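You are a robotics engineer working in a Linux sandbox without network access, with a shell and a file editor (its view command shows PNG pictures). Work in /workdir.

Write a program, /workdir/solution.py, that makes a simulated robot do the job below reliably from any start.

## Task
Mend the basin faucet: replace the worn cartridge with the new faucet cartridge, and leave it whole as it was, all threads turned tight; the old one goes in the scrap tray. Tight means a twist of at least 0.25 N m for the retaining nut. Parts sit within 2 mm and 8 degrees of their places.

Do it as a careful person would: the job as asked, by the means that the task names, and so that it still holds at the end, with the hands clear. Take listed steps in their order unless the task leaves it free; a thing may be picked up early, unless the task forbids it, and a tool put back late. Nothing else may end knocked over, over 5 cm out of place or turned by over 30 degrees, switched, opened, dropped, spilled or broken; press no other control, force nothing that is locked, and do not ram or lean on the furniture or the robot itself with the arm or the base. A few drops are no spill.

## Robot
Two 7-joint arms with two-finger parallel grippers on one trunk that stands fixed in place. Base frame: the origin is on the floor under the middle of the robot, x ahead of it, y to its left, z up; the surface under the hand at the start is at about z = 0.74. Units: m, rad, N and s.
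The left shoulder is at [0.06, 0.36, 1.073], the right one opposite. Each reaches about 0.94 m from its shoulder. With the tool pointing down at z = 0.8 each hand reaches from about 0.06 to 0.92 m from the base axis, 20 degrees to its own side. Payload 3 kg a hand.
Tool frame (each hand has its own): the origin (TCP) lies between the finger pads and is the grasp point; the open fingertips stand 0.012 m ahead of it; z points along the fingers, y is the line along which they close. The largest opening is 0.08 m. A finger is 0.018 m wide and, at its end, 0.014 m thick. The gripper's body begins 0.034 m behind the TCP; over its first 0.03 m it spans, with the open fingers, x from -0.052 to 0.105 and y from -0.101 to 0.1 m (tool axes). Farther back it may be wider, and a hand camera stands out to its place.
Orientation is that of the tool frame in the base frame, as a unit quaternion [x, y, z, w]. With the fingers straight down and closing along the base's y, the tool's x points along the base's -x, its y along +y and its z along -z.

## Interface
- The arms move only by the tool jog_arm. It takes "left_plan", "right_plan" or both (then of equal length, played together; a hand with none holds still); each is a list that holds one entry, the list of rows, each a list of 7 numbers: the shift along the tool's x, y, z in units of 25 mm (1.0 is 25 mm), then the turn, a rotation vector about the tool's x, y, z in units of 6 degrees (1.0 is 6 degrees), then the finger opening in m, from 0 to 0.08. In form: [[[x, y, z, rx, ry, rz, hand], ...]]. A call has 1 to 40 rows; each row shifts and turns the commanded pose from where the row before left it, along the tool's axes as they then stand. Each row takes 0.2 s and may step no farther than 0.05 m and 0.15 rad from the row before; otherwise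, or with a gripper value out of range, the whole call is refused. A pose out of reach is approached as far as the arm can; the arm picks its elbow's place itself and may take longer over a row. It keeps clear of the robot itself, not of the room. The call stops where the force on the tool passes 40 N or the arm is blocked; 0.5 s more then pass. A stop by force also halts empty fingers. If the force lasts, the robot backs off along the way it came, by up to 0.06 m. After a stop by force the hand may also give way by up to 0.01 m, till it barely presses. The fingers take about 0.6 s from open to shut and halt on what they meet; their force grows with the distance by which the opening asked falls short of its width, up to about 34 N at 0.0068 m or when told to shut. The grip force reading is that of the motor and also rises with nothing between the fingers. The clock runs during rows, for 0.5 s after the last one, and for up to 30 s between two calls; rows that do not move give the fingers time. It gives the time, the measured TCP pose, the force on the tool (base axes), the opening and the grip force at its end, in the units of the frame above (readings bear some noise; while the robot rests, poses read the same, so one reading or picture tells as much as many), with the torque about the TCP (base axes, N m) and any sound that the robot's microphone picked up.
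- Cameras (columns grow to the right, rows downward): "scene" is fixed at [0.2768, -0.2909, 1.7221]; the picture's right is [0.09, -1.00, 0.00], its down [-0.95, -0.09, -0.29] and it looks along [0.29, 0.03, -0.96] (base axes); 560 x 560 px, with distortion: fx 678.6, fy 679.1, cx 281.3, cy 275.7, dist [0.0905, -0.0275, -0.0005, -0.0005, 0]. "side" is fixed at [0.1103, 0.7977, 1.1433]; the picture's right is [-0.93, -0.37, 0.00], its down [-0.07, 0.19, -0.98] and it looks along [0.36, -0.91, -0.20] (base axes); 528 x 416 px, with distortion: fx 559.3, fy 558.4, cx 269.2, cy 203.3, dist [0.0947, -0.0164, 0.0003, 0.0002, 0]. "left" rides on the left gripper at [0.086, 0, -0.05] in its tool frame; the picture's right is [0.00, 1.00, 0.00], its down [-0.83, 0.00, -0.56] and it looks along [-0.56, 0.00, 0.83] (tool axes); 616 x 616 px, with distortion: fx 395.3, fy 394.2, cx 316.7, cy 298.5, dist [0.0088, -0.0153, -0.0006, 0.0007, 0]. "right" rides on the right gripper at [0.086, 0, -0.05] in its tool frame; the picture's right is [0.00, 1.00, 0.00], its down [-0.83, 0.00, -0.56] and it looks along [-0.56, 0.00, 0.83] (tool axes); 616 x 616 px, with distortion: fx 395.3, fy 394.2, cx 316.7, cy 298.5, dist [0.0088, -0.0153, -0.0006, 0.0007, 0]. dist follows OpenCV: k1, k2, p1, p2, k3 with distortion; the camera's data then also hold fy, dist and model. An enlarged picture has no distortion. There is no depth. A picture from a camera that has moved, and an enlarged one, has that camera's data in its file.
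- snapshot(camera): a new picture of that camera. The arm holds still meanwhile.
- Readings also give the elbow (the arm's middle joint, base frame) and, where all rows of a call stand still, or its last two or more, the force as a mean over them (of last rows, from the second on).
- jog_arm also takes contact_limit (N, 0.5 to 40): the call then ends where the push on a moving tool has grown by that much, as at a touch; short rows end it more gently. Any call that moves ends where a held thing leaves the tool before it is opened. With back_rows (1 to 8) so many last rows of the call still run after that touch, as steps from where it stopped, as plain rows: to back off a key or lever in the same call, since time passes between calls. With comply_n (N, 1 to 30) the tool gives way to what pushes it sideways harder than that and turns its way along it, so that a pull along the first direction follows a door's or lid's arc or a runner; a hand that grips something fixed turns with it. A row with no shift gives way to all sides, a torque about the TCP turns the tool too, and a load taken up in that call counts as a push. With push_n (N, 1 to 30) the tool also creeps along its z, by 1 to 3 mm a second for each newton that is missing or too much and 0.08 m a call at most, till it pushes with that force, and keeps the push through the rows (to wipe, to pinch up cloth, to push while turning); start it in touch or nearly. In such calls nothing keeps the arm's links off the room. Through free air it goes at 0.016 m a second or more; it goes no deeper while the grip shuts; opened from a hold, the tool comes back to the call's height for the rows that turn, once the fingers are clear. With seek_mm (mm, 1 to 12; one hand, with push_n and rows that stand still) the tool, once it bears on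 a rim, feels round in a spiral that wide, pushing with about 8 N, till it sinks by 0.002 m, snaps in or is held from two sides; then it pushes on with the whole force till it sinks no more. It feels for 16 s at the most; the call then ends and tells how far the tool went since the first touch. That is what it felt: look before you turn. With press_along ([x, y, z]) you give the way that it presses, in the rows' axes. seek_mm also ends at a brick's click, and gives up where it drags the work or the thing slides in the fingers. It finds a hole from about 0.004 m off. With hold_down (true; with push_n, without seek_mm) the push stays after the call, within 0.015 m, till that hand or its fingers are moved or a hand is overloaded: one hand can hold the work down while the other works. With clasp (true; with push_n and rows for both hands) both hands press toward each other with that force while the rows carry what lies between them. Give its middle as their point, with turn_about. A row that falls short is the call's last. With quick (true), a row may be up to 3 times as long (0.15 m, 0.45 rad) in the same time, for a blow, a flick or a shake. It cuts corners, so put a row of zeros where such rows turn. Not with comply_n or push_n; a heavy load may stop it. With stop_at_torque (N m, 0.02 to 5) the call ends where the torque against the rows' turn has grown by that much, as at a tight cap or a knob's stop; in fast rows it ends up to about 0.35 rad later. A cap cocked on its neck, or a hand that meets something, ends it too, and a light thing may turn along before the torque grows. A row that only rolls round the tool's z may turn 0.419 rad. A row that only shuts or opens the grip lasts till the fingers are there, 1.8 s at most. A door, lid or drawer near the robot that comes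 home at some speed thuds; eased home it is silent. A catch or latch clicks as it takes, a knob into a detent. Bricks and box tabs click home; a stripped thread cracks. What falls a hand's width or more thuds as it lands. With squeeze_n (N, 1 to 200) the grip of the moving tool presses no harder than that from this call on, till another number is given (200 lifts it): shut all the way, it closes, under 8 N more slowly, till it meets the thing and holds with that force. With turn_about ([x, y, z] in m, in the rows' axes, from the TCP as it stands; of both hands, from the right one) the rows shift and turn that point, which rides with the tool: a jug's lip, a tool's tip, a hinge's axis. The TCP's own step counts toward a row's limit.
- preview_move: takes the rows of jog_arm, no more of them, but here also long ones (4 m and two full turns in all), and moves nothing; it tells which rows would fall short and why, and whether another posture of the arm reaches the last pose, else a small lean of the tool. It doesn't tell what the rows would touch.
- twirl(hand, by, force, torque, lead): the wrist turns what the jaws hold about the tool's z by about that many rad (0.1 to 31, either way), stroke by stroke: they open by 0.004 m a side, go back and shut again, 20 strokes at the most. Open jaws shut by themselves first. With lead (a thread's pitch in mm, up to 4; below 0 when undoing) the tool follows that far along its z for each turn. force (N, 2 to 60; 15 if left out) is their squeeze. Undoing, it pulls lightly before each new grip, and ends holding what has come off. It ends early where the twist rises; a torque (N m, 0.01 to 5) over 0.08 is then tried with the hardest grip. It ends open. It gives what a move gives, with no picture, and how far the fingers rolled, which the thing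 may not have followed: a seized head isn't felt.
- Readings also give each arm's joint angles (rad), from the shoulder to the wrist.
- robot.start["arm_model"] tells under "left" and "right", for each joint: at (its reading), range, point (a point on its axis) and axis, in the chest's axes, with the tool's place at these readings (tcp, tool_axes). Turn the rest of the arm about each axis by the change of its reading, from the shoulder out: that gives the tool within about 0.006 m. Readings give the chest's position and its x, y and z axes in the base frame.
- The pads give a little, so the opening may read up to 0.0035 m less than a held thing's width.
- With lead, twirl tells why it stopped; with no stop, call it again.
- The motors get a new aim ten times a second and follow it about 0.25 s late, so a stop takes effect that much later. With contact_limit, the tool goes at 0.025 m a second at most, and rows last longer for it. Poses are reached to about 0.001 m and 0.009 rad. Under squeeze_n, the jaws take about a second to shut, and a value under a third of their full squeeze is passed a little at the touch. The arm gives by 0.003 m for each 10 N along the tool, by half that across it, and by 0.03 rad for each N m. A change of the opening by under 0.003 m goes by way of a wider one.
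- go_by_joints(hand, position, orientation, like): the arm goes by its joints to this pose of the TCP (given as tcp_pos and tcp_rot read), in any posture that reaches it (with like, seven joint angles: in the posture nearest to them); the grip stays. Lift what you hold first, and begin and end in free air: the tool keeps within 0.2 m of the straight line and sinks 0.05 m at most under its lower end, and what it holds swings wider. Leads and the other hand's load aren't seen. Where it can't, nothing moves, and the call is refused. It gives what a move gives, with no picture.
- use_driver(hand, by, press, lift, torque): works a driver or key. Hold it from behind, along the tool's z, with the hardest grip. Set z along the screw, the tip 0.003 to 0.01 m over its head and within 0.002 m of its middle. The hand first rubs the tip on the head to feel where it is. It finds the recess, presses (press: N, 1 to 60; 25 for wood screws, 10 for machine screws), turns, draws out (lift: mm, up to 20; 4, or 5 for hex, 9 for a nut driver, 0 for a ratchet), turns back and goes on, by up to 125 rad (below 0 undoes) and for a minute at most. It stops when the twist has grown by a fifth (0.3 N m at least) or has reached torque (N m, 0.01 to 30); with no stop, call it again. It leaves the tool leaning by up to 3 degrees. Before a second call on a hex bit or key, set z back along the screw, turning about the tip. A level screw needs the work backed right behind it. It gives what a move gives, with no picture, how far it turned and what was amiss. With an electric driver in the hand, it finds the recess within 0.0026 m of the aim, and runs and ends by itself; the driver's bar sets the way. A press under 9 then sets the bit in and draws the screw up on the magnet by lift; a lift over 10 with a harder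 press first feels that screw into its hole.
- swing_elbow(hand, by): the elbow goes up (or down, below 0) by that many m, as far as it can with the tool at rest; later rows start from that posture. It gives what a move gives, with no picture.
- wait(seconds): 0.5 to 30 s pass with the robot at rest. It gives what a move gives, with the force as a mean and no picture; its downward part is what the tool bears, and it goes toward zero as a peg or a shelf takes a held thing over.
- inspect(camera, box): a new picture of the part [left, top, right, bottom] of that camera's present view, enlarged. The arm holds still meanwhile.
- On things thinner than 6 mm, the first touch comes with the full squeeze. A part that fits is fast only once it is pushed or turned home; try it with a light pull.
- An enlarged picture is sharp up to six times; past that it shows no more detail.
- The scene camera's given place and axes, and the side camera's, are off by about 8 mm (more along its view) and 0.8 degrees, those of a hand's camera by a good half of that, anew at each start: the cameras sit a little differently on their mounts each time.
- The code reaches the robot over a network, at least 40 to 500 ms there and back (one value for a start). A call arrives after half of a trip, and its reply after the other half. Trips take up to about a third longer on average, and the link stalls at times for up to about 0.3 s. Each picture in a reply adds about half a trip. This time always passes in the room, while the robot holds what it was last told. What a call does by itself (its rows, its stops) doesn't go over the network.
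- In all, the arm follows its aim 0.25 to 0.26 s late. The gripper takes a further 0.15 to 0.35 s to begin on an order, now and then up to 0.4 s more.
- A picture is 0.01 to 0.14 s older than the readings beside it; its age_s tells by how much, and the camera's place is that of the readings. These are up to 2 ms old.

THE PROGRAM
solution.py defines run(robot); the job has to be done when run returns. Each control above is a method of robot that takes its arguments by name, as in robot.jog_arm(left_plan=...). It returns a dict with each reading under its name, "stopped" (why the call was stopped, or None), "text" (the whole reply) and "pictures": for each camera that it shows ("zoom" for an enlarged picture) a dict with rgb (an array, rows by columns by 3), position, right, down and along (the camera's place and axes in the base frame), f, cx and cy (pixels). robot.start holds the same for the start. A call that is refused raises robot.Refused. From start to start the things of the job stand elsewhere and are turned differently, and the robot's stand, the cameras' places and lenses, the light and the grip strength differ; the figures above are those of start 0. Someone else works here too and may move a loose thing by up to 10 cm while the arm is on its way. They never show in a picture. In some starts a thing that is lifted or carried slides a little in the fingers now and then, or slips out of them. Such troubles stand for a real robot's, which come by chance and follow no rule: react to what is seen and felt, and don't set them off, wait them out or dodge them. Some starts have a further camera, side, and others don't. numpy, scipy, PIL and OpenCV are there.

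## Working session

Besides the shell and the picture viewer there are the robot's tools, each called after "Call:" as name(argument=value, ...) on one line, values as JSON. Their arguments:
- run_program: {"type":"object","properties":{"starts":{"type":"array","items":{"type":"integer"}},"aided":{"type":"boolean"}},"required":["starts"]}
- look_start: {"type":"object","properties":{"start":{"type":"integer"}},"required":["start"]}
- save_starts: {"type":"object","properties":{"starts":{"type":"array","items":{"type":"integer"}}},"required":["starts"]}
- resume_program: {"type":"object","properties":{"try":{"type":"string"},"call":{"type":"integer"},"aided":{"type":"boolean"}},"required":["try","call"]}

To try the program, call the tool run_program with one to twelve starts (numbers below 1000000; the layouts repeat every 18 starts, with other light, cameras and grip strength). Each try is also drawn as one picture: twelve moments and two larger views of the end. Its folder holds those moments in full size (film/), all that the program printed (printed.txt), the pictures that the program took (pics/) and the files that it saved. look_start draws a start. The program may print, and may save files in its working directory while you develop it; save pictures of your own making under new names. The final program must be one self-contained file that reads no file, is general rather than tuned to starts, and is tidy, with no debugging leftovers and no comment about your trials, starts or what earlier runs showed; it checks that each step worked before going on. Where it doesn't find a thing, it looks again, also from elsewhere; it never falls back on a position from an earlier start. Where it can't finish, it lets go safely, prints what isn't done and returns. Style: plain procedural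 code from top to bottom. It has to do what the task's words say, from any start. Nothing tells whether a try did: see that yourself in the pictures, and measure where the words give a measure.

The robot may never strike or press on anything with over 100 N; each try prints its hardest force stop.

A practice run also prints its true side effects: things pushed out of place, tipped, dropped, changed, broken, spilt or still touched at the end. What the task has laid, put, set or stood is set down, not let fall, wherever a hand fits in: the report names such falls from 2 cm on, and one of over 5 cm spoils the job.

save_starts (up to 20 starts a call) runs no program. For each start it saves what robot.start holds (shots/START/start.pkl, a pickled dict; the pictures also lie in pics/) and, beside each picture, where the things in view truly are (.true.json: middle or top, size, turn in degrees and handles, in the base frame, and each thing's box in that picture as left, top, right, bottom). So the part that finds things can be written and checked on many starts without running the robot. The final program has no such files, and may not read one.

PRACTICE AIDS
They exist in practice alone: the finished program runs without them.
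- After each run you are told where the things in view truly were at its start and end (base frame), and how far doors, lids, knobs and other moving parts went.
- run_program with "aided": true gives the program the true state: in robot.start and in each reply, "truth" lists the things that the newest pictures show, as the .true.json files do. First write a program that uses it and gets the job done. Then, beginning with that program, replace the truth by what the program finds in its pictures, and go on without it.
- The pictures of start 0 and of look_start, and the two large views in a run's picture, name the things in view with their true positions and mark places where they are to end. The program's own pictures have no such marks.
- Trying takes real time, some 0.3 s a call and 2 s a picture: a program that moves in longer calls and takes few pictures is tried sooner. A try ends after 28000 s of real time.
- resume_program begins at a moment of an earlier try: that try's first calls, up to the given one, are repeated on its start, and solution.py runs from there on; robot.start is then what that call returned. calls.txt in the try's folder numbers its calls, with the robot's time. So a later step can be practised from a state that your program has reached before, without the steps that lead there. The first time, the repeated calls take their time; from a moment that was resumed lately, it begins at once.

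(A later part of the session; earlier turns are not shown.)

```bash
cd /workdir && ls runs | tail -20; cat dev/ed.py dev/ds.py dev/calls.py /tmp/v.py dev/mk.sh; for s in 1 7 8 9; do echo == $s; cut -c1-170 runs/026_start$s/log.txt; done
```

```text
021_start0
022_start1
022_start10
022_start13
022_start2
022_start3
022_start4
022_start5
022_start7
022_start8
022_start9
023_start2
024_start2
025_start2
026_start1
026_start2
026_start5
026_start7
026_start8
026_start9
import re
def sub(path, old, new, count=1):
    path='/workdir/dev/p/'+path
    s=open(path).read()
    assert old in s, (path, old[:60])
    open(path,'w').write(s.replace(old,new,count))
def cut(path, name, new=""):
    path='/workdir/dev/p/'+path
    s=open(path).read()
    m=re.search(r'^def %s\(.*?(?=^def |^# ------|\Z)'%name, s, re.S|re.M)
    assert m, name
    new=new.strip("\n")+"\n" if new else ""
    tail = "\n\n" if m.end()<len(s) and new else ""
    out=s[:m.start()]+new+tail+s[m.end():]
    open(path,'w').write(out.rstrip("\n")+"\n")
exec(open('/workdir/dev/base.py').read())
NAMES={"lever":"faucet lever","nut":"retaining nut","new cartridge":"faucet cartridge","worn cartridge":"worn cartridge","scrap tray":"scrap tray"}
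def truth(r,name):
    for t in r.get('truth',[]):
        if t['name']==NAMES[name] and 'centre' in t:
            axes=turned(UP*np.radians(t['yaw']-(0 if name=='scrap tray' else 90)))
            off={"lever":[0.031,0,0.0157],"nut":[0,0,0.012],"scrap tray":[0,0,0.0175]}.get(name,[0.0015,0,0.033])
            return np.array(t['centre'])-axes@off,axes,t['tilt']
def load_run(run):
    C,J=pickle.load(open(run+'/calls.pkl','rb')); out=[]
    for i,(n,kw,r,st) in enumerate(C):
        for c,p in (r.get('pictures') or {}).items():
            if n in('snapshot','inspect'):
                p=dict(p); p['rgb']=cv2.imdecode(p['rgb'],1); v=as_view(p)
                if kw.get('camera')==J['hand']: v=corrected(v,J['mount'])
                out.append(SimpleNamespace(i=i+1,cam=kw.get('camera'),kind=n,view=v,reply=r,state=st))
    return out,J
def job_of(J,s):
    job=SimpleNamespace(**J); fa=J['faucet']; make_things(job); job.faucet=fa; job.last=s.state['last']; job.held=None
    job.robot=SimpleNamespace(snapshot=lambda camera:None)
    half = reading(job, "grip_width") / 2
    fingers = [block((-x, x), (side * (half + inner), side * (half + outer)), zs) for side in (-1, 1)
               for x, inner, outer, zs in ((0.0105, 0, 0.017, (-0.034, 0.0135)), (0.016, 0.005, 0.045, (-0.05, -0.008)))]
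    s.view.hidden = shadow(s.view,placed(fingers, *tool_pose(job)))
    for it in job.parts+[job.tray]: it.position,it.axes=s.state['things'][it.name]
    job.held=part_of(job,s.state['held']) if s.state['held'] else None; job.in_hand=s.state['in_hand']
    return job
def part_of(job,name): return [p for p in job.parts+[job.tray] if p.name==name][0]
def show(view,mask,solids,screens=(),k=1):
    im=view.rgb[:,:,::-1].copy(); im=np.uint8(255*(im/255.)**0.7)
    if mask is not None:
        cs,_=cv2.findContours(np.uint8(mask>0.5),cv2.RETR_LIST,cv2.CHAIN_APPROX_NONE); cv2.drawContours(im,cs,-1,(255,0,255),1)
    for sol,col in ((solids,(0,255,255)),(screens,(255,255,0))):
        for q in sol: cv2.polylines(im,[cv2.convexHull(np.int32(project(view,q)*16))],True,col,1,cv2.LINE_AA,4)
    return im
def sheet(ims,cols,path='/tmp/m.png'):
    ims=list(ims)
    while len(ims)%cols: ims.append(ims[0]*0)
    cv2.imwrite(path,np.vstack([np.hstack(ims[i:i+cols]) for i in range(0,len(ims),cols)]))
import pickle,sys,numpy as np
from scipy.spatial.transform import Rotation
np.set_printoptions(linewidth=220,suppress=True)
C,J=pickle.load(open(sys.argv[1]+'/calls.pkl','rb')); h=J['hand']
a,b=(int(sys.argv[2]),int(sys.argv[3])) if len(sys.argv)>2 else (0,len(C))
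for i,(n,kw,r,st) in enumerate(C):
    if not a<=i+1<=b: continue
    if h+'_tcp_pos' not in r: print(i+1,n,kw.get('camera')); continue
    R=Rotation.from_quat(r[h+'_tcp_rot']).as_matrix()
    o={k:v for k,v in kw.items() if 'plan' not in k}; nrows=len(kw.get(h+'_plan',[[]])[0])
    print(i+1,'%.1f'%r['time_s'],nrows,np.array(r[h+'_tcp_pos']),'y%.1f'%np.degrees(np.arctan2(-R[1,0],-R[0,0])),'t%.0f'%np.degrees(np.arccos(min(1,-R[2,2]))),'F',np.array(r[h+'_ft_force']),'T',np.array(r[h+'_torque']),'w',r[h+'_grip_width'],'E',np.array(r[h+'_elbow']).round(2),*([np.array(r[h+'_joint angles']).round(2)] if len(sys.argv)>4 else []),o or '',(r['stopped'] or '')[:70])
exec(open('/workdir/dev/ds.py').read())
import sys
ims=[]
for spec in sys.argv[2:]:
    run,i,name=spec.split(':')
    S,J=load_run('runs/'+run); s=[s for s in S if s.i==int(i)][0]
    job=job_of(J,s); it=part_of(job,name)
    mask=shade(job,s.view,it.colour) if hasattr(it,'colour') else None
    t=truth(s.reply,name)
    pose=t[:2] if t else (it.position,it.axes)
    v=screened(job,s.view,it)
    im=show(s.view,mask,placed(it.solids,*pose))
    cs,_=cv2.findContours(v.hidden,cv2.RETR_LIST,cv2.CHAIN_APPROX_NONE); cv2.drawContours(im,cs,-1,(255,255,0),1)
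    if mask is not None: print(spec,'agree',agreement(v,mask,it,pose),agreement(s.view,mask,it,pose),job.table_tint)
    ims.append(cv2.resize(im,(616,616)))
sheet(ims,int(sys.argv[1]))
cd /workdir; cat dev/p/[a-y]_*.py "$@" dev/z_dev.py > solution.py; python3 -c "import ast;ast.parse(open('solution.py').read())"; python3 -m pyflakes solution.py 2>/dev/null
== 1
  35.4 #19 measure_faucet [0.7498 0.2972 0.8886] 44.89
  53.7 #27 find scrap tray at [ -35.6 -189.6    0. ] y-88 t0 ERR [1.2 0.7 0.4] y179.2 truetilt 0
  59.4 #31 find new cartridge at [120.8  30.9   0. ] y-140 t0 ERR [ 1.1  0.5 -0.1] y-0.2 truetilt 0
  75.6 #36 TEXT ['heard: pop']
  75.6 #36 choose_set_down [ 0.068 -0.147  0.012] yaw 36 pitch 0
  96.8 #40 measure_held True lever at [  66.9 -147.    23.8] y-9 t0 ERR [ 0.5 -0.2 -0.6] y-0.1 truetilt 0 inhand [-0.  -0.1  5.7]
 116.8 #51 find lever at [  64.9 -146.3   -0.4] y-7 t0 ERR [ 0.1  0.9 -0.8] y-0.1 truetilt 0
 116.8 #51 bring DONE lever
 200.0 #89 choose_set_down [ 0.102 -0.09   0.018] yaw -34 pitch 0
 204.5 #90 !! travel Slipped()
 211.0 #95 find_on_faucet True nut at [-0.4  0.1 91. ] y0 t0 ERR [ 0.1  0.4 -0.1] y-22.1 truetilt 0
 241.2 #109 FORCE stopped in row 7 (left hand): the force on the tool passed its limit at 40 N (th
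 241.2 #109 stroke 93 the force on the tool passed i
 249.4 #113 FORCE stopped in row 7 (left hand): the force on the tool passed its limit at 40 N (th
 249.4 #113 stroke 90 the force on the tool passed i
 278.8 #129 FORCE stopped in row 7 (left hand): the force on the tool passed its limit at 40 N (th
 278.8 #129 stroke 95 the force on the tool passed i
 286.8 #133 FORCE stopped in row 7 (left hand): the force on the tool passed its limit at 40 N (th
 286.8 #133 stroke 94 the force on the tool passed i
 294.7 #137 FORCE stopped in row 7 (left hand): the force on the tool passed its limit at 40 N (th
 294.7 #137 stroke 82 the force on the tool passed i
 330.7 #155 FORCE stopped in row 7 (left hand): the force on the tool passed its limit at 40 N (th
 330.7 #155 stroke 84 the force on the tool passed i
 369.4 #175 FORCE stopped in row 7 (left hand): the force on the tool passed its limit at 40 N (th
 369.4 #175 stroke 97 the force on the tool passed i
 381.4 #182 choose_set_down [ 0.102 -0.09   0.018] yaw -34 pitch 0
 400.8 #185 measure_held True nut at [100.8 -90.6  17.7] y-129 t0 ERR [ 0.4  0.2 -0.4] y-124.9 truetilt 0 inhand [ 0.3  0.7 18.2]
 411.2 #192 find nut at [101.2 -88.2   0. ] y176 t0 ERR [ 0.8 -0.8 -0.1] y-179.6 truetilt 0
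 411.2 #192 bring DONE nut
 418.2 #196 find scrap tray at [ -34.1 -188.9    0. ] y-87 t0 ERR [ 0.6 -1.   0.4] y-179.7 truetilt 0
 433.4 #201 choose_set_down [-0.034 -0.189  0.067] yaw 46 pitch 0
 445.0 #203 measure_held True worn cartridge at [ -35.4 -188.5   48.2] y1 t1 ERR [ 0.8  0.6 -0.9] y-0.1 truetilt 1 inhand [-1.2  0.1 63.5]
 445.0 #204 check_place True scrap tray at [ -32.9 -189.9    0. ] y-87 t0 ERR [-0.9 -1.   0.4] y-179.7 truetilt 0
 459.3 #212 find worn cartridge at [ -35.8 -187.4    4. ] y1 t0 ERR [ 0.8  0.1 -0.1] y-0.4 truetilt 0
 459.3 #212 bring DONE worn cartridge
 467.2 #216 find new cartridge at [120.8  31.3   0. ] y-140 t0 ERR [ 1.4  0.3 -0.1] y-0.0 truetilt 0
 467.2 #216 choose_grip yaw -95 pitch 0
 477.4 #218 check_place True new cartridge at [120.8  31.3   0. ] y-140 t0 ERR [ 1.4  0.3 -0.1] y-0.0 truetilt 0
 483.3 #222 check_place True new cartridge at [121.1  30.9  -0. ] y-140 t0 ERR [-0.1  0.3 -0.1] y0.1 truetilt 0
 496.0 #225 measure_held True new cartridge at [ -0.5   0.9 105. ] y-0 t1 ERR [ 0.7  0.8 -1.1] y-0.2 truetilt 0 inhand [-2.2 -0.  69.1]
 500.9 #227 lower_to new cartridge at [-0.1  0.8 91.6] y-0 t0 ERR [  0.3   0.6 -14.5] y-0.2 truetilt 0
 508.4 #230 lower_to new cartridge at [ 0.1 -0.  69.4] y-0 t0
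 508.4 #230 lower_into_place True
 514.0 #235 find_on_faucet True new cartridge at [ 0.7  0.1 69.5] y0 t0 ERR [ 0.3  0.5 -0.6] y-0.1 truetilt 0
 514.0 #235 bring DONE new cartridge
 518.3 #239 find nut at [100.6 -88.5   0. ] y130 t0 ERR [ 1.  -0.2 -0.1] y134.3 truetilt 0
 518.3 #239 choose_grip yaw -24 pitch 0
 526.3 #241 check_place True nut at [101.  -89.2   0. ] y130 t0 ERR [ 0.3  0.1 -0.1] y134.3 truetilt 0
 532.2 #245 check_place True nut at [100.9 -88.8   0. ] y130 t0 ERR [ 0.6 -0.2 -0.1] y134.3 truetilt 0
 549.6 #249 measure_held True nut at [ -0.1   0.9 138.3] y-111 t0 ERR [0.5 0.6 0.2] y133.8 truetilt 0 inhand [-1.1 -0.2 17.9]
 558.4 #251 lower_to nut at [-0.3  0.7 94. ] y-111 t0 ERR [  0.5   0.9 -44.1] y134.4 truetilt 0
 562.8 #254 lower_to nut at [ 0.1 -0.  91.8] y-111 t0
 562.8 #254 lower_into_place True
 646.3 #285 stroke 99  the torque grew by the amount
 651.5 #288 stroke 3 the torque grew by the amount 
 655.2 #290 do_up_nut True
 658.3 #293 find_on_faucet True nut at [-0.5 -0.1 86.7] y0 t0 ERR [ 0.   0.6 -0.4] y-93.1 truetilt 0
 658.3 #293 bring DONE nut
 672.0 #301 find lever at [  65.1 -146.2   -0.5] y-7 t0 ERR [ 0.1  0.7 -0.9] y-0.0 truetilt 0
 672.0 #301 choose_grip yaw 38 pitch 0
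 676.5 #304 check_place True lever at [  65.  -146.1   -0.5] y-7 t0 ERR [ 0.2  0.7 -0.9] y-0.0 truetilt 0
 684.0 #309 check_place True lever at [  65.8 -146.3   -0.5] y-6 t0 ERR [ 0.8  0.9 -0.9] y-0.4 truetilt 0
 702.3 #314 measure_held True lever at [  0.1  -0.  154. ] y-0 t0 ERR [-0.2  0.2 -0.4] y-0.2 truetilt 0 inhand [-0.1  0.2 13.7]
 710.1 #316 lower_to lever at [ -0.3   0.2 125.1] y-0 t0 ERR [  0.2   0.3 -29.3] y-0.2 truetilt 0
 710.1 #316 lower_into_place True
 713.0 #317 TEXT ['heard: snap']
 717.0 #319 press_lever_home True
 723.6 #322 TEXT ['left hand out of reach, approached as far as the arm can: row 10 (row 10: the arm is stretched; short by 0.009 m and 0.087 rad)']
 728.5 #327 find_on_faucet True lever at [ -0.3  -0.1 123.8] y-0 t0 ERR [-0.   0.5 -0.6] y-0.3 truetilt 0
 728.5 #327 bring DONE lever
 738.1 #330 END
== 7
  29.6 #19 measure_faucet [ 0.7398 -0.3203  0.8886] 0.03
  46.0 #27 find scrap tray at [132.8 -93.8   0. ] y-96 t0 ERR [-0.1 -0.7  0.4] y-0.3 truetilt 0
  49.2 #28 TEXT ['right hand out of reach, approached as far as the arm can: row 6 (row 6: the arm is stretched; short by 0.021 m and 0.035 rad)']
  49.2 #31 find new cartridge at [  20.8 -275.7    0. ] y-124 t0 ERR [-0.3 -0.4 -0.1] y2.4 truetilt 0
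  63.1 #36 TEXT ['heard: pop']
  63.1 #36 choose_set_down [0.08  0.096 0.012] yaw 84 pitch 0
  81.2 #41 measure_held True lever at [80.6 96.3 24.5] y84 t0 ERR [-0.  -0.5  0.1] y0.0 truetilt 0 inhand [-0.5  0.3  5.1]
 102.2 #52 find lever at [81.4 94.3 -0.4] y83 t0 ERR [-0.3 -0.4 -0.8] y-0.3 truetilt 0
 102.2 #52 bring DONE lever
 185.0 #94 choose_set_down [0.16  0.056 0.018] yaw 34 pitch 0
 202.5 #97 measure_held True nut at [161.1  56.1  17.3] y-16 t0 ERR [-0.3 -0.5  0.2] y-125.3 truetilt 1 inhand [ 0.5 -0.3 19.3]
 211.2 #104 find nut at [160.3  55.9   0. ] y-149 t0 ERR [-0.5 -0.3 -0.1] y101.8 truetilt 0
 211.2 #104 bring DONE nut
 216.8 #108 find scrap tray at [132.8 -94.    0. ] y-96 t0 ERR [-0.1 -0.4  0.4] y-0.2 truetilt 0
 228.2 #113 choose_set_down [ 0.133 -0.094  0.067] yaw 4 pitch 0
 238.5 #115 measure_held True worn cartridge at [133.4 -94.3  48.7] y4 t0 ERR [ 0.9 -0.2 -0.4] y-0.1 truetilt 0 inhand [ 0.3 -0.4 63.3]
 238.5 #116 check_place True scrap tray at [130.  -93.6   0. ] y-96 t0 ERR [ 2.7 -0.8  0.4] y-0.2 truetilt 0
 249.0 #123 find worn cartridge at [133.1 -93.2   4. ] y4 t0 ERR [ 0.1 -0.4 -0.1] y-0.2 truetilt 0
 249.0 #123 bring DONE worn cartridge
 264.9 #124 TEXT ['right hand out of reach, approached as far as the arm can: row 7 (row 7: the arm is stretched; short by 0.011 m and 0.0 rad)']
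 264.9 #127 find new cartridge at [  20.6 -275.7    0. ] y-125 t0 ERR [-0.1 -0.5 -0.1] y0.7 truetilt 0
 264.9 #127 choose_grip yaw -35 pitch 0
 272.6 #129 check_place True new cartridge at [  20.8 -275.3    0. ] y-125 t0 ERR [-0.3 -0.8 -0.1] y0.7 truetilt 0
 277.5 #133 check_place True new cartridge at [  20.4 -275.7    0. ] y-126 t0 ERR [ 0.1 -0.5 -0.1] y0.4 truetilt 1
 297.8 #138 measure_held True new cartridge at [ -0.9   0.4 111.7] y0 t0 ERR [ 0.2 -0.7  0.6] y0.1 truetilt 0 inhand [ 0.5  0.1 62.9]
 303.8 #140 lower_to new cartridge at [-0.7  0.1 81.4] y0 t0 ERR [  0.   -0.4 -29.7] y0.1 truetilt 0
 307.0 #143 lower_to new cartridge at [-0.6  0.1 83.5] y0 t0
 310.7 #146 lower_to new cartridge at [ 0.3  0.3 84. ] y0 t0
 314.4 #150 measure_held True new cartridge at [  0.7   0.6 110.8] y0 t0 ERR [-0.4  0.   0.7] y0.1 truetilt 0 inhand [ 0.7  0.3 62.9]
 319.3 #152 lower_to new cartridge at [ 0.4 -0.3 91.9] y0 t0 ERR [ -0.1   1.  -18.2] y0.1 truetilt 0
 325.7 #155 lower_to new cartridge at [ 0.3 -0.4 70.6] y0 t0
 325.7 #155 lower_into_place True
 332.6 #160 find_on_faucet True new cartridge at [ 0.4 -0.7 69.6] y-0 t0 ERR [-0.1 -0.7 -0.5] y0.0 truetilt 0
 332.6 #160 bring DONE new cartridge
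 335.5 #164 find nut at [160.4  56.    0. ] y-173 t0 ERR [-0.6 -0.4 -0.1] y77.9 truetilt 0
 335.5 #164 choose_grip yaw 34 pitch 0
 342.8 #166 check_place True nut at [159.6  55.3   0. ] y-173 t0 ERR [ 0.2  0.3 -0.1] y77.9 truetilt 0
 347.4 #170 check_place True nut at [157.9  55.2  -0. ] y-173 t0 ERR [ 1.9  1.3 -0.1] y77.9 truetilt 0
 364.6 #174 measure_held True nut at [  0.6   1.3 136.8] y-157 t0 ERR [ 0.2  0.3 -0.3] y77.8 truetilt 0 inhand [ 0.6  0.1 17.6]
 372.2 #176 lower_to nut at [ 0.   0.2 93.9] y-157 t0 ERR [  0.8   1.4 -43.2] y77.8 truetilt 0
 375.9 #179 lower_to nut at [-0.4 -0.5 91.4] y-157 t0
 375.9 #179 lower_into_place True
 453.5 #212 stroke 98 : the torque grew by the amoun
 458.1 #215 stroke 2  the torque grew by the amount
 461.1 #217 do_up_nut True
 463.9 #220 find_on_faucet True nut at [-0.2  0.  87.2] y-0 t0 ERR [-0.  -0.4  0.1] y-106.0 truetilt 0
 463.9 #220 bring DONE nut
 478.9 #229 find lever at [81.1 94.2 -0.3] y83 t0 ERR [-0.  -0.4 -0.7] y-0.4 truetilt 0
 478.9 #229 choose_grip yaw 83 pitch 0
 482.2 #232 check_place True lever at [81.  94.3 -0.3] y83 t0 ERR [ 0.  -0.4 -0.7] y-0.3 truetilt 0
 488.0 #237 check_place True lever at [80.9 93.7 -0.2] y83 t0 ERR [ 0.1  0.1 -0.6] y-0.3 truetilt 0
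 503.7 #242 measure_held True lever at [  1.1  -0.8 150.6] y0 t3 ERR [ 0.7 -0.6  1.2] y0.3 truetilt 2 inhand [-0.3 -0.5 14.5]
 509.3 #245 lower_to lever at [ -0.9   0.7 134.6] y-0 t0
 514.0 #248 lower_to lever at [ -0.1   0.5 125.8] y-0 t0
 514.0 #248 lower_into_place True
 516.3 #249 TEXT ['heard: snap']
 520.4 #251 press_lever_home True
 525.6 #254 TEXT ['right hand out of reach, approached as far as the arm can: row 8 (row 8: the arm is stretched; short by 0.008 m and 0.035 rad)']
 528.9 #259 find_on_faucet True lever at [  0.5  -0.  124.5] y-0 t0 ERR [-0.7 -0.3  0.1] y-0.1 truetilt 0
 528.9 #259 bring DONE lever
 536.1 #262 END
== 8
  30.6 #19 measure_faucet [ 0.5899 -0.3202  0.8887] 0.22
  48.5 #27 find scrap tray at [ -36.  -190.4    0. ] y-87 t0 ERR [0.2 0.3 0.5] y180.0 truetilt 0
  53.0 #31 find new cartridge at [165.2  35.7   0. ] y-132 t0 ERR [-0.1 -0.4  0. ] y0.5 truetilt 0
  64.9 #36 TEXT ['heard: pop']
  64.9 #36 choose_set_down [ 0.063 -0.152  0.012] yaw -4 pitch 0
  85.7 #40 measure_held True lever at [  64.7 -153.    25.5] y-5 t0 ERR [-0.2  0.2  0.2] y0.6 truetilt 0 inhand [ 0.8 -0.5  4.9]
  88.6 #41 FORCE stopped in row 8 (right hand): the force on the tool passed its limit at 40 N (t
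 101.0 #51 find lever at [  64.4 -153.    -0.1] y-5 t0 ERR [ 0.1  0.3 -0.4] y0.5 truetilt 0
 101.0 #51 bring DONE lever
 173.4 #89 choose_set_down [ 0.088 -0.088  0.018] yaw -74 pitch 0
 190.2 #92 measure_held True nut at [ 87.4 -87.6  19.3] y-124 t0 ERR [0.2 0.1 0.3] y-22.0 truetilt 0 inhand [ 0.  -0.5 17.6]
 199.8 #99 find nut at [ 86.5 -88.2   0. ] y-114 t0 ERR [ 0.1 -0.3  0. ] y-11.4 truetilt 0
 199.8 #99 bring DONE nut
 205.5 #103 find scrap tray at [ -35.6 -189.7    0. ] y-87 t0 ERR [-0.2 -0.3  0.5] y-179.6 truetilt 0
 217.7 #108 choose_set_down [-0.035 -0.19   0.067] yaw -4 pitch 0
 229.2 #110 measure_held True worn cartridge at [ -36.2 -189.5   49.3] y-5 t1 ERR [ 0.9 -0.4 -0.7] y-0.4 truetilt 0 inhand [-0.9 -0.2 63. ]
 229.2 #111 check_place True scrap tray at [ -37.8 -189.8    0. ] y-87 t0 ERR [ 2.  -0.2  0.5] y-179.6 truetilt 0
 240.2 #118 find worn cartridge at [ -35.6 -189.     4. ] y-4 t0 ERR [0.3 0.1 0. ] y-0.2 truetilt 0
 240.2 #118 bring DONE worn cartridge
 246.2 #122 find new cartridge at [165.4  35.6   0. ] y-132 t0 ERR [-0.3 -0.3  0. ] y0.3 truetilt 0
 246.2 #122 choose_grip yaw -42 pitch 0
 256.2 #124 check_place True new cartridge at [165.3  35.8   0. ] y-132 t0 ERR [-0.2 -0.5  0. ] y0.3 truetilt 0
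 261.7 #128 check_place True new cartridge at [165.4  36.1  -0. ] y-132 t0 ERR [-0.3  0.2  0. ] y0.4 truetilt 1
 275.6 #131 measure_held True new cartridge at [  0.1   0.2 112.4] y-0 t0 ERR [ 0.3 -0.4  1.4] y-0.2 truetilt 1 inhand [ 0.8  0.2 62.3]
 283.1 #133 lower_to new cartridge at [-0.3 -0.4 71.4] y-0 t0 ERR [  0.7   0.2 -39.6] y0.1 truetilt 1
 283.1 #133 lower_into_place True
 290.1 #138 find_on_faucet True new cartridge at [ 0.  -0.6 69.5] y0 t0 ERR [ 0.4 -0.6 -0.5] y0.2 truetilt 0
 290.1 #138 bring DONE new cartridge
 292.7 #142 find nut at [ 86.7 -88.5   0. ] y179 t0 ERR [-0.1 -0.   0. ] y-78.4 truetilt 0
 292.7 #142 choose_grip yaw -74 pitch 0
 300.7 #144 check_place True nut at [ 86.9 -87.8   0. ] y179 t0 ERR [-0.3 -0.7  0. ] y-78.4 truetilt 0
 306.2 #148 check_place True nut at [ 87.9 -87.4   0. ] y179 t0 ERR [-0.3 -1.1  0. ] y-78.4 truetilt 0
 322.1 #152 measure_held True nut at [  1.2   0.6 138.9] y-56 t0 ERR [-0.3  0.2  0.9] y-78.1 truetilt 0 inhand [ 0.5 -0.1 17.2]
 330.1 #154 lower_to nut at [-0.1  0.2 92.1] y-56 t0 ERR [  1.    0.6 -45.9] y-77.5 truetilt 0
 330.1 #154 lower_into_place True
 408.2 #187 stroke 98 : the torque grew by the amoun
 412.9 #190 stroke 4  the torque grew by the amount
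 415.9 #192 do_up_nut True
 418.8 #195 find_on_faucet True nut at [-0.1 -0.1 86.7] y0 t0 ERR [ 0.  -0.1 -0.3] y-1.8 truetilt 0
 418.8 #195 bring DONE nut
 428.4 #203 find lever at [  64.4 -152.9    0. ] y-5 t0 ERR [ 0.1  0.2 -0.3] y0.5 truetilt 0
 428.4 #203 choose_grip yaw -4 pitch 0
 431.8 #206 check_place True lever at [  64.2 -153.1    0.1] y-5 t0 ERR [ 0.3  0.3 -0.2] y0.5 truetilt 0
 437.9 #211 check_place True lever at [  64.6 -152.5    0. ] y-5 t0 ERR [-0.1 -0.2 -0.3] y-0.2 truetilt 0
 455.4 #216 measure_held True lever at [  0.3  -0.1 150.5] y0 t1 ERR [-0.4 -0.1  0.2] y0.3 truetilt 0 inhand [ 1.  -0.3 13.5]
 461.7 #218 lower_to lever at [  0.5   0.1 125.1] y0 t0 ERR [ -0.6  -0.2 -25.2] y0.3 truetilt 0
 461.7 #218 lower_into_place True
 464.7 #219 TEXT ['heard: snap']
 468.2 #221 press_lever_home True
 477.5 #229 find_on_faucet True lever at [  0.3   0.  124.5] y0 t0 ERR [-0.3 -0.2  0.2] y0.3 truetilt 0
 477.5 #229 bring DONE lever
 483.2 #231 END
== 9
  34.6 #19 measure_faucet [ 0.5402 -0.3202  0.8885] 0.06
  52.8 #27 find scrap tray at [ -34.8 -189.9    0. ] y-87 t0 ERR [-0.2 -0.3  0.3] y-179.8 truetilt 0
  57.6 #31 find new cartridge at [ 109.5 -131.9    0. ] y56 t0 ERR [-0.2  0.3 -0.2] y-0.1 truetilt 0
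  73.2 #36 TEXT ['heard: pop']
  73.2 #36 choose_set_down [0.072 0.096 0.012] yaw 76 pitch 0
  93.3 #41 measure_held True lever at [72.1 95.6 25.5] y76 t0 ERR [-0.3  0.1 -1. ] y-0.2 truetilt 0 inhand [-0.4  0.1  4.8]
  97.1 #42 FORCE stopped in row 8 (right hand): the force on the tool passed its limit at 40 N (t
 120.2 #53 find lever at [71.5 96.  -0.3] y78 t0 ERR [ 0.3 -0.5 -0.8] y-0.1 truetilt 0
 120.2 #53 bring DONE lever
 204.3 #91 choose_set_down [0.152 0.072 0.018] yaw 36 pitch 0
 222.7 #94 measure_held True nut at [152.6  71.7  18.2] y-14 t0 ERR [ 0.7 -0.   0. ] y-22.3 truetilt 0 inhand [-0.3 -0.2 18.8]
 232.8 #101 find nut at [153.6  72.6   0. ] y-172 t0 ERR [-0.3 -0.9 -0.2] y179.6 truetilt 0
 232.8 #101 bring DONE nut
 240.8 #105 find scrap tray at [ -34.7 -189.4    0. ] y-87 t0 ERR [-0.3 -0.7  0.3] y-179.8 truetilt 0
 255.2 #110 choose_set_down [-0.035 -0.189  0.067] yaw -4 pitch 0
 267.0 #112 measure_held True worn cartridge at [ -35.8 -189.9   49. ] y-5 t1 ERR [ 1.3 -0.2 -0.2] y-0.5 truetilt 0 inhand [-0.6 -0.1 62.7]
 267.0 #113 check_place True scrap tray at [ -37.2 -189.9    0. ] y-87 t0 ERR [ 2.2 -0.3  0.3] y-179.8 truetilt 0
 279.4 #120 find worn cartridge at [ -35.1 -190.6    4. ] y-4 t0 ERR [-0.4 -0.5 -0.2] y-0.3 truetilt 0
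 279.4 #120 bring DONE worn cartridge
 285.4 #124 find new cartridge at [ 109.2 -131.8    0. ] y56 t0 ERR [ 0.   0.3 -0.2] y-0.1 truetilt 0
 285.4 #124 choose_grip yaw 56 pitch 0
 294.8 #126 check_place True new cartridge at [ 109.4 -132.1    0. ] y56 t0 ERR [-0.2  0.6 -0.2] y-0.1 truetilt 0
 300.6 #130 check_place True new cartridge at [ 109.  -132.3   -0. ] y56 t0 ERR [ 0.2  0.8 -0.2] y-0.1 truetilt 0
 315.2 #133 measure_held True new cartridge at [ -0.2   0.5 112.4] y-0 t0 ERR [ 0.9 -0.6  0.2] y-0.1 truetilt 0 inhand [ 0.6 -0.1 62.5]
 322.1 #135 lower_to new cartridge at [-0.1  0.2 83.4] y-0 t0 ERR [  0.8  -0.3 -28.8] y-0.1 truetilt 0
 328.1 #138 lower_to new cartridge at [-0.2  0.3 70.5] y0 t0
 328.1 #138 lower_into_place True
 333.6 #143 find_on_faucet True new cartridge at [ 0.   0.6 69.4] y0 t0 ERR [ 0.7  0.2 -0.8] y0.1 truetilt 0
 333.6 #143 bring DONE new cartridge
 337.5 #147 find nut at [153.4  72.5   0. ] y-116 t0 ERR [-0.1 -0.8 -0.2] y-124.3 truetilt 0
 337.5 #147 choose_grip yaw 36 pitch 0
 345.4 #149 check_place True nut at [153.   71.8   0. ] y-116 t0 ERR [ 0.3 -0.1 -0.2] y-124.3 truetilt 0
 352.2 #154 check_place True nut at [152.7  71.8  -0. ] y-116 t0 ERR [ 0.5  0.9 -0.2] y-124.3 truetilt 0
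 370.8 #158 measure_held True nut at [  0.6   0.6 138.8] y-102 t1 ERR [ 0.6  0.2 -0.4] y-124.1 truetilt 0 inhand [ 0.4 -0.1 17.5]
 379.5 #160 lower_to nut at [-0.1 -0.6 91.2] y-102 t0 ERR [  1.3   1.4 -48. ] y-124.1 truetilt 0
 379.5 #160 lower_into_place True
 473.2 #194 stroke 16  the torque grew by the amount
 477.4 #197 stroke 3  the torque grew by the amount
 480.9 #199 do_up_nut True
 484.1 #202 find_on_faucet True nut at [-0.3 -0.1 86.6] y0 t0 ERR [ 0.5 -0.1 -0.6] y11.1 truetilt 0
 484.1 #202 bring DONE nut
 502.0 #211 find lever at [71.9 96.  -0.2] y78 t0 ERR [-0.1 -0.5 -0.7] y-0.1 truetilt 0
 502.0 #211 choose_grip yaw 78 pitch 0
 506.3 #214 check_place True lever at [71.7 96.  -0.2] y78 t0 ERR [ 0.2 -0.6 -0.7] y-0.0 truetilt 0
 513.7 #219 check_place True lever at [72.1 95.3 -0.2] y78 t0 ERR [-0.3  0.2 -0.7] y0.2 truetilt 0
 520.0 #221 travel BUMP
 521.6 #222 !! lower_into_place Slipped()
 545.9 #235 find lever at [ 59.4 101.8  -0.2] y62 t0 ERR [-0.6 -0.4 -0.7] y0.5 truetilt 0
 545.9 #235 choose_grip yaw 62 pitch 6
 550.5 #239 check_place True lever at [ 59.3 101.3  -0.2] y62 t0 ERR [-0.5  0.1 -0.7] y0.6 truetilt 0
 559.5 #245 check_place True lever at [ 60.  101.2  -0.2] y63 t0 ERR [ 0.2 -0.1 -0.7] y-0.2 truetilt 0
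 576.2 #250 measure_held True lever at [ -0.4   1.5 151.2] y0 t2 ERR [1.6 0.3 0.7] y0.1 truetilt 3 inhand [ 0.5  0.1 14. ]
 583.6 #252 TEXT ['heard: snap']
 583.6 #252 lower_to lever at [ -0.5  -0.1 124.8] y0 t0 ERR [  1.7   1.9 -25.7] y0.1 truetilt 3
 583.6 #252 lower_into_place True
 590.0 #255 press_lever_home True
 600.5 #263 find_on_faucet True lever at [  0.1   0.1 124.3] y0 t0 ERR [ 0.1 -0.3 -0.2] y0.3 truetilt 0
 600.5 #263 bring DONE lever
 606.7 #265 END
```

```bash
cd /workdir && python3 dev/calls.py runs/026_start8 39 43; python3 dev/calls.py runs/026_start9 40 44; python3 dev/calls.py runs/026_start1 86 135 | cut -c1-220; cat runs/026_start1/printed.txt | tail
```

```text
39 snapshot right
40 inspect right
41 88.6 12 [ 0.5264 -0.1676  0.7524] y-4.5 t0 F [ 0.2  1.4 -1.3] T [ 0.   -0.01 -0.01] w 0.0418 E [ 0.29 -0.31  1.3 ] {'contact_limit': 4.0} stopped in row 8 (right hand): the force on the tool passed its limit 
42 89.8 1 [ 0.5264 -0.1676  0.7525] y-4.5 t0 F [0.1 1.7 0.5] T [0.   0.04 0.  ] w 0.0636 E [ 0.29 -0.31  1.3 ]  
43 91.6 6 [ 0.5264 -0.169   0.7827] y-4.5 t0 F [-0.2 -0.1  0. ] T [0.02 0.03 0.  ] w 0.0636 E [ 0.27 -0.32  1.32]  
40 snapshot right
41 inspect right
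42 97.1 12 [ 0.4678 -0.4159  0.7524] y75.6 t0 F [ 0.1  0.6 -1.8] T [-0.02  0.04 -0.03] w 0.0418 E [ 0.26 -0.38  1.33] {'contact_limit': 4.0} stopped in row 8 (right hand): the force on the tool passed its limit 
43 98.5 1 [ 0.4678 -0.4158  0.7524] y75.6 t0 F [-0.8 -0.8  0.8] T [0.05 0.01 0.01] w 0.0637 E [ 0.26 -0.38  1.33]  
44 100.5 6 [ 0.4678 -0.4159  0.7832] y75.6 t0 F [ 1.3 -0.9  0.2] T [-0.02  0.01  0.01] w 0.0637 E [ 0.23 -0.38  1.35]  
86 196.1 7 [0.7496 0.2979 0.8495] y95.3 t0 F [-0.7  1.1  0.2] T [ 0.04  0.03 -0.01] w 0.0539 E [0.32 0.29 1.26]  
87 197.7 4 [0.7502 0.2972 0.8557] y95.1 t0 F [-0.2  0.  -1.7] T [ 0.   -0.01  0.03] w 0.0539 E [0.32 0.29 1.26] {'contact_limit': 6} 
88 198.7 1 [0.7502 0.2973 0.856 ] y95.1 t0 F [ 0.   1.1 -1.9] T [-0.02 -0.02  0.03] w 0.0539 E [0.32 0.29 1.26]  
89 200.0 2 [0.7501 0.2973 0.8611] y95.1 t0 F [-0.3 -0.1 -3. ] T [0.01 0.01 0.  ] w 0.0539 E [0.32 0.29 1.26]  
90 204.5 40 [0.7456 0.2966 0.904 ] y91.1 t0 F [-0.6 -0.2  0.2] T [-0.01 -0.01 -0.01] w 0.0461 E [0.3  0.3  1.28] {'contact_limit': 8} stopped in row 9 (left hand): the held thing left the tool; the comman
91 206.0 1 [0.7458 0.2965 0.9038] y91.1 t0 F [-0.7 -0.8  0.3] T [0.01 0.01 0.02] w 0.076 E [0.3  0.3  1.28]  
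92 207.9 5 [0.7462 0.2962 0.925 ] y91.1 t0 F [ 0.5 -0.5  1. ] T [-0.01  0.   -0.02] w 0.076 E [0.3  0.3  1.29]  
93 211.0 11 [0.7501 0.2973 0.9053] y45.0 t0 F [ 0.3 -0.1  0.1] T [-0.02  0.    0.02] w 0.08 E [0.31 0.32 1.28]  
94 snapshot left
95 inspect left
96 215.6 12 [0.7498 0.2971 0.8796] y-5.3 t0 F [-0.4 -1.1 -0.3] T [0.03 0.03 0.05] w 0.0758 E [0.32 0.33 1.27]  
97 216.7 1 [0.7499 0.2971 0.8797] y-5.3 t0 F [ 0.2 -0.3  0.5] T [ 0.02 -0.01  0.01] w 0.0758 E [0.32 0.33 1.27]  
98 219.1 8 [0.7508 0.2985 0.8479] y-5.3 t0 F [ 0.  -0.6  0.4] T [ 0.   -0.03 -0.01] w 0.0758 E [0.33 0.33 1.26] {'contact_limit': 5} 
99 222.7 7 [0.7496 0.2971 0.8482] y93.5 t0 F [-3.4 -0.3  0.9] T [-0.03 -0.24 -0.84] w 0.0536 E [0.32 0.29 1.25]  
100 224.2 4 [0.7496 0.2971 0.8482] y93.4 t0 F [-1.5 -0.3  0.5] T [-0.08 -0.1  -0.28] w 0.0536 E [0.32 0.29 1.25] {'contact_limit': 6} stopped in row 3 (left hand): the force on the tool changed by as much
101 226.7 7 [0.7499 0.2976 0.8483] y-3.8 t0 F [-0.3  0.6 -0.3] T [-0.06 -0.01 -0.02] w 0.0656 E [0.32 0.33 1.26]  
102 227.8 1 [0.7498 0.2975 0.8495] y-4.1 t0 F [0.7 0.6 0.3] T [ 0.02 -0.02  0.02] w 0.0656 E [0.32 0.34 1.26]  
103 228.9 1 [0.7498 0.2971 0.8495] y-4.5 t0 F [0.4 0.6 0.5] T [-0.04 -0.01  0.01] w 0.0656 E [0.33 0.33 1.26]  
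104 232.1 7 [0.7495 0.2972 0.8495] y94.5 t0 F [ 0.5 -0.4 -0.4] T [ 0.   -0.08 -0.8 ] w 0.0535 E [0.32 0.29 1.26]  
105 233.6 4 [0.7495 0.2972 0.8495] y94.5 t0 F [-0.4 -0.2  0. ] T [ 0.01  0.06 -0.39] w 0.0535 E [0.32 0.29 1.26] {'contact_limit': 6} stopped in row 4 (left hand): the force on the tool changed by as much
106 236.1 7 [0.7507 0.298  0.8507] y-4.4 t0 F [0.2 0.4 0.3] T [-0.03  0.    0.01] w 0.0658 E [0.33 0.33 1.26]  
107 237.1 1 [0.7506 0.2966 0.8495] y-3.9 t0 F [-0.8  0.6  0.2] T [-0.01 -0.01  0.01] w 0.0658 E [0.33 0.34 1.26]  
108 238.3 1 [0.7498 0.297  0.8496] y-4.4 t0 F [-0.2  0.2  0.4] T [ 0.02 -0.01 -0.01] w 0.0658 E [0.33 0.33 1.26]  
109 241.2 7 [0.7494 0.2964 0.8499] y88.7 t0 F [ 0.3 -0.8 -0.3] T [ 0.13 -0.08 -0.05] w 0.053 E [0.32 0.29 1.25]  stopped in row 7 (left hand): the force on the tool passed its limit a
110 242.7 4 [0.7494 0.2964 0.8498] y88.5 t0 F [-0.5  0.2 -0.2] T [-0.02 -0.01  0.06] w 0.053 E [0.32 0.29 1.25] {'contact_limit': 6} stopped in row 3 (left hand): the force on the tool changed by as much
111 245.3 7 [0.7487 0.2972 0.8507] y-5.3 t0 F [ 0.5 -0.1  0.4] T [-0.02  0.03 -0.02] w 0.0658 E [0.32 0.34 1.26]  
112 246.6 1 [0.7499 0.2972 0.8495] y-4.9 t0 F [-0.1  1.  -0.2] T [-0.01  0.01  0.03] w 0.0658 E [0.32 0.34 1.26]  
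113 249.4 7 [0.7495 0.2973 0.8492] y85.2 t0 F [ 1.1  0.8 -0.1] T [-0.09  0.03 -0.07] w 0.0519 E [0.32 0.3  1.25]  stopped in row 7 (left hand): the force on the tool passed its limit a
114 251.0 4 [0.7496 0.2973 0.8492] y85.2 t0 F [1.2 0.6 0.9] T [-0.08  0.05 -0.01] w 0.0519 E [0.32 0.3  1.25] {'contact_limit': 6} stopped in row 4 (left hand): the force on the tool changed by as much
115 253.6 7 [0.7494 0.2978 0.8486] y-5.3 t0 F [0.1 1.5 0.1] T [ 0.   -0.01  0.03] w 0.0663 E [0.33 0.34 1.26]  
116 254.7 1 [0.7493 0.2967 0.8496] y-4.9 t0 F [-0.7  0.3  0.5] T [ 0.05 -0.02 -0.01] w 0.0663 E [0.32 0.34 1.26]  
117 258.2 7 [0.7496 0.2966 0.8489] y93.6 t0 F [-1.7 -3.   0. ] T [ 0.03  0.2  -0.87] w 0.0531 E [0.32 0.29 1.25]  
118 259.6 4 [0.7496 0.2966 0.8489] y93.6 t0 F [-1.8 -3.1  0.6] T [ 0.07  0.02 -0.39] w 0.0531 E [0.32 0.29 1.25] {'contact_limit': 6} stopped in row 2 (left hand): the force on the tool changed by as much
119 262.1 7 [0.7497 0.2971 0.849 ] y-4.0 t0 F [-0.4 -0.1  0.9] T [0.01 0.01 0.03] w 0.0655 E [0.33 0.34 1.26]  
120 263.1 1 [0.7497 0.297  0.8501] y-4.1 t0 F [-1.1 -0.5  0.3] T [ 0.01 -0.02 -0.02] w 0.0655 E [0.33 0.34 1.26]  
121 264.1 1 [0.7497 0.297  0.8501] y-4.1 t0 F [-0.2  0.  -0.4] T [-0.02  0.02 -0.03] w 0.0655 E [0.33 0.34 1.26]  
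122 265.2 1 [0.7498 0.297  0.849 ] y-4.6 t0 F [0.4 0.1 0. ] T [-0.01 -0.03  0.04] w 0.0655 E [0.33 0.34 1.26]  
123 268.5 7 [0.7495 0.2989 0.8495] y94.5 t0 F [-3.5  4.3  1.2] T [ 0.    0.08 -0.64] w 0.0536 E [0.32 0.29 1.25]  
124 270.1 4 [0.7495 0.2989 0.8495] y94.5 t0 F [1.  2.8 0.3] T [-0.01  0.08 -0.35] w 0.0536 E [0.32 0.29 1.26] {'contact_limit': 6} stopped in row 4 (left hand): the force on the tool changed by as much
125 272.7 7 [0.75   0.2971 0.8489] y-4.7 t0 F [0.7 0.2 0. ] T [ 0.02 -0.03  0.01] w 0.0657 E [0.33 0.34 1.26]  
126 273.8 1 [0.7501 0.2958 0.849 ] y-4.2 t0 F [0.9 0.2 0.3] T [-0.01 -0.02 -0.02] w 0.0657 E [0.33 0.34 1.26]  
127 274.8 1 [0.7501 0.2958 0.849 ] y-4.2 t0 F [ 0.6 -0.2  0. ] T [-0.02  0.01  0.02] w 0.0657 E [0.33 0.34 1.26]  
128 275.8 1 [0.7503 0.2963 0.8491] y-4.8 t0 F [ 1.2 -0.4 -0.1] T [0.01 0.02 0.01] w 0.0657 E [0.33 0.34 1.26]  
129 278.8 7 [0.7494 0.2978 0.8495] y90.0 t0 F [0.3 1.5 0.8] T [-0.02 -0.07  0.02] w 0.0531 E [0.32 0.29 1.25]  stopped in row 7 (left hand): the force on the tool passed its limit a
130 280.3 4 [0.7494 0.2978 0.8495] y90.0 t0 F [-0.4  0.1  1. ] T [ 0.03 -0.04 -0.03] w 0.0531 E [0.32 0.29 1.25] {'contact_limit': 6} stopped in row 3 (left hand): the force on the tool changed by as much
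131 282.9 7 [0.7483 0.2973 0.8495] y-5.3 t0 F [-0.3 -0.4 -0.6] T [ 0.   -0.04  0.01] w 0.0662 E [0.33 0.34 1.26]  
132 284.0 1 [0.7498 0.2975 0.8496] y-4.9 t0 F [-0.4  0.3  0.5] T [ 0.    0.01 -0.01] w 0.0662 E [0.33 0.34 1.26]  
133 286.8 7 [0.7497 0.3006 0.8493] y88.8 t0 F [-1.7  0.6  0.3] T [ 0.06 -0.11 -0.16] w 0.0529 E [0.32 0.29 1.25]  stopped in row 7 (left hand): the force on the tool passed its limit a
134 288.3 4 [0.7497 0.3006 0.8493] y88.8 t0 F [-0.8  0.1  0.2] T [ 0.    0.01 -0.13] w 0.0529 E [0.32 0.29 1.25] {'contact_limit': 6} stopped in row 3 (left hand): the force on the tool changed by as much
135 290.9 7 [0.7499 0.3002 0.8496] y-5.3 t0 F [ 0.4 -0.3  0.5] T [-0.02 -0.01  0.01] w 0.0657 E [0.33 0.34 1.26]  
```

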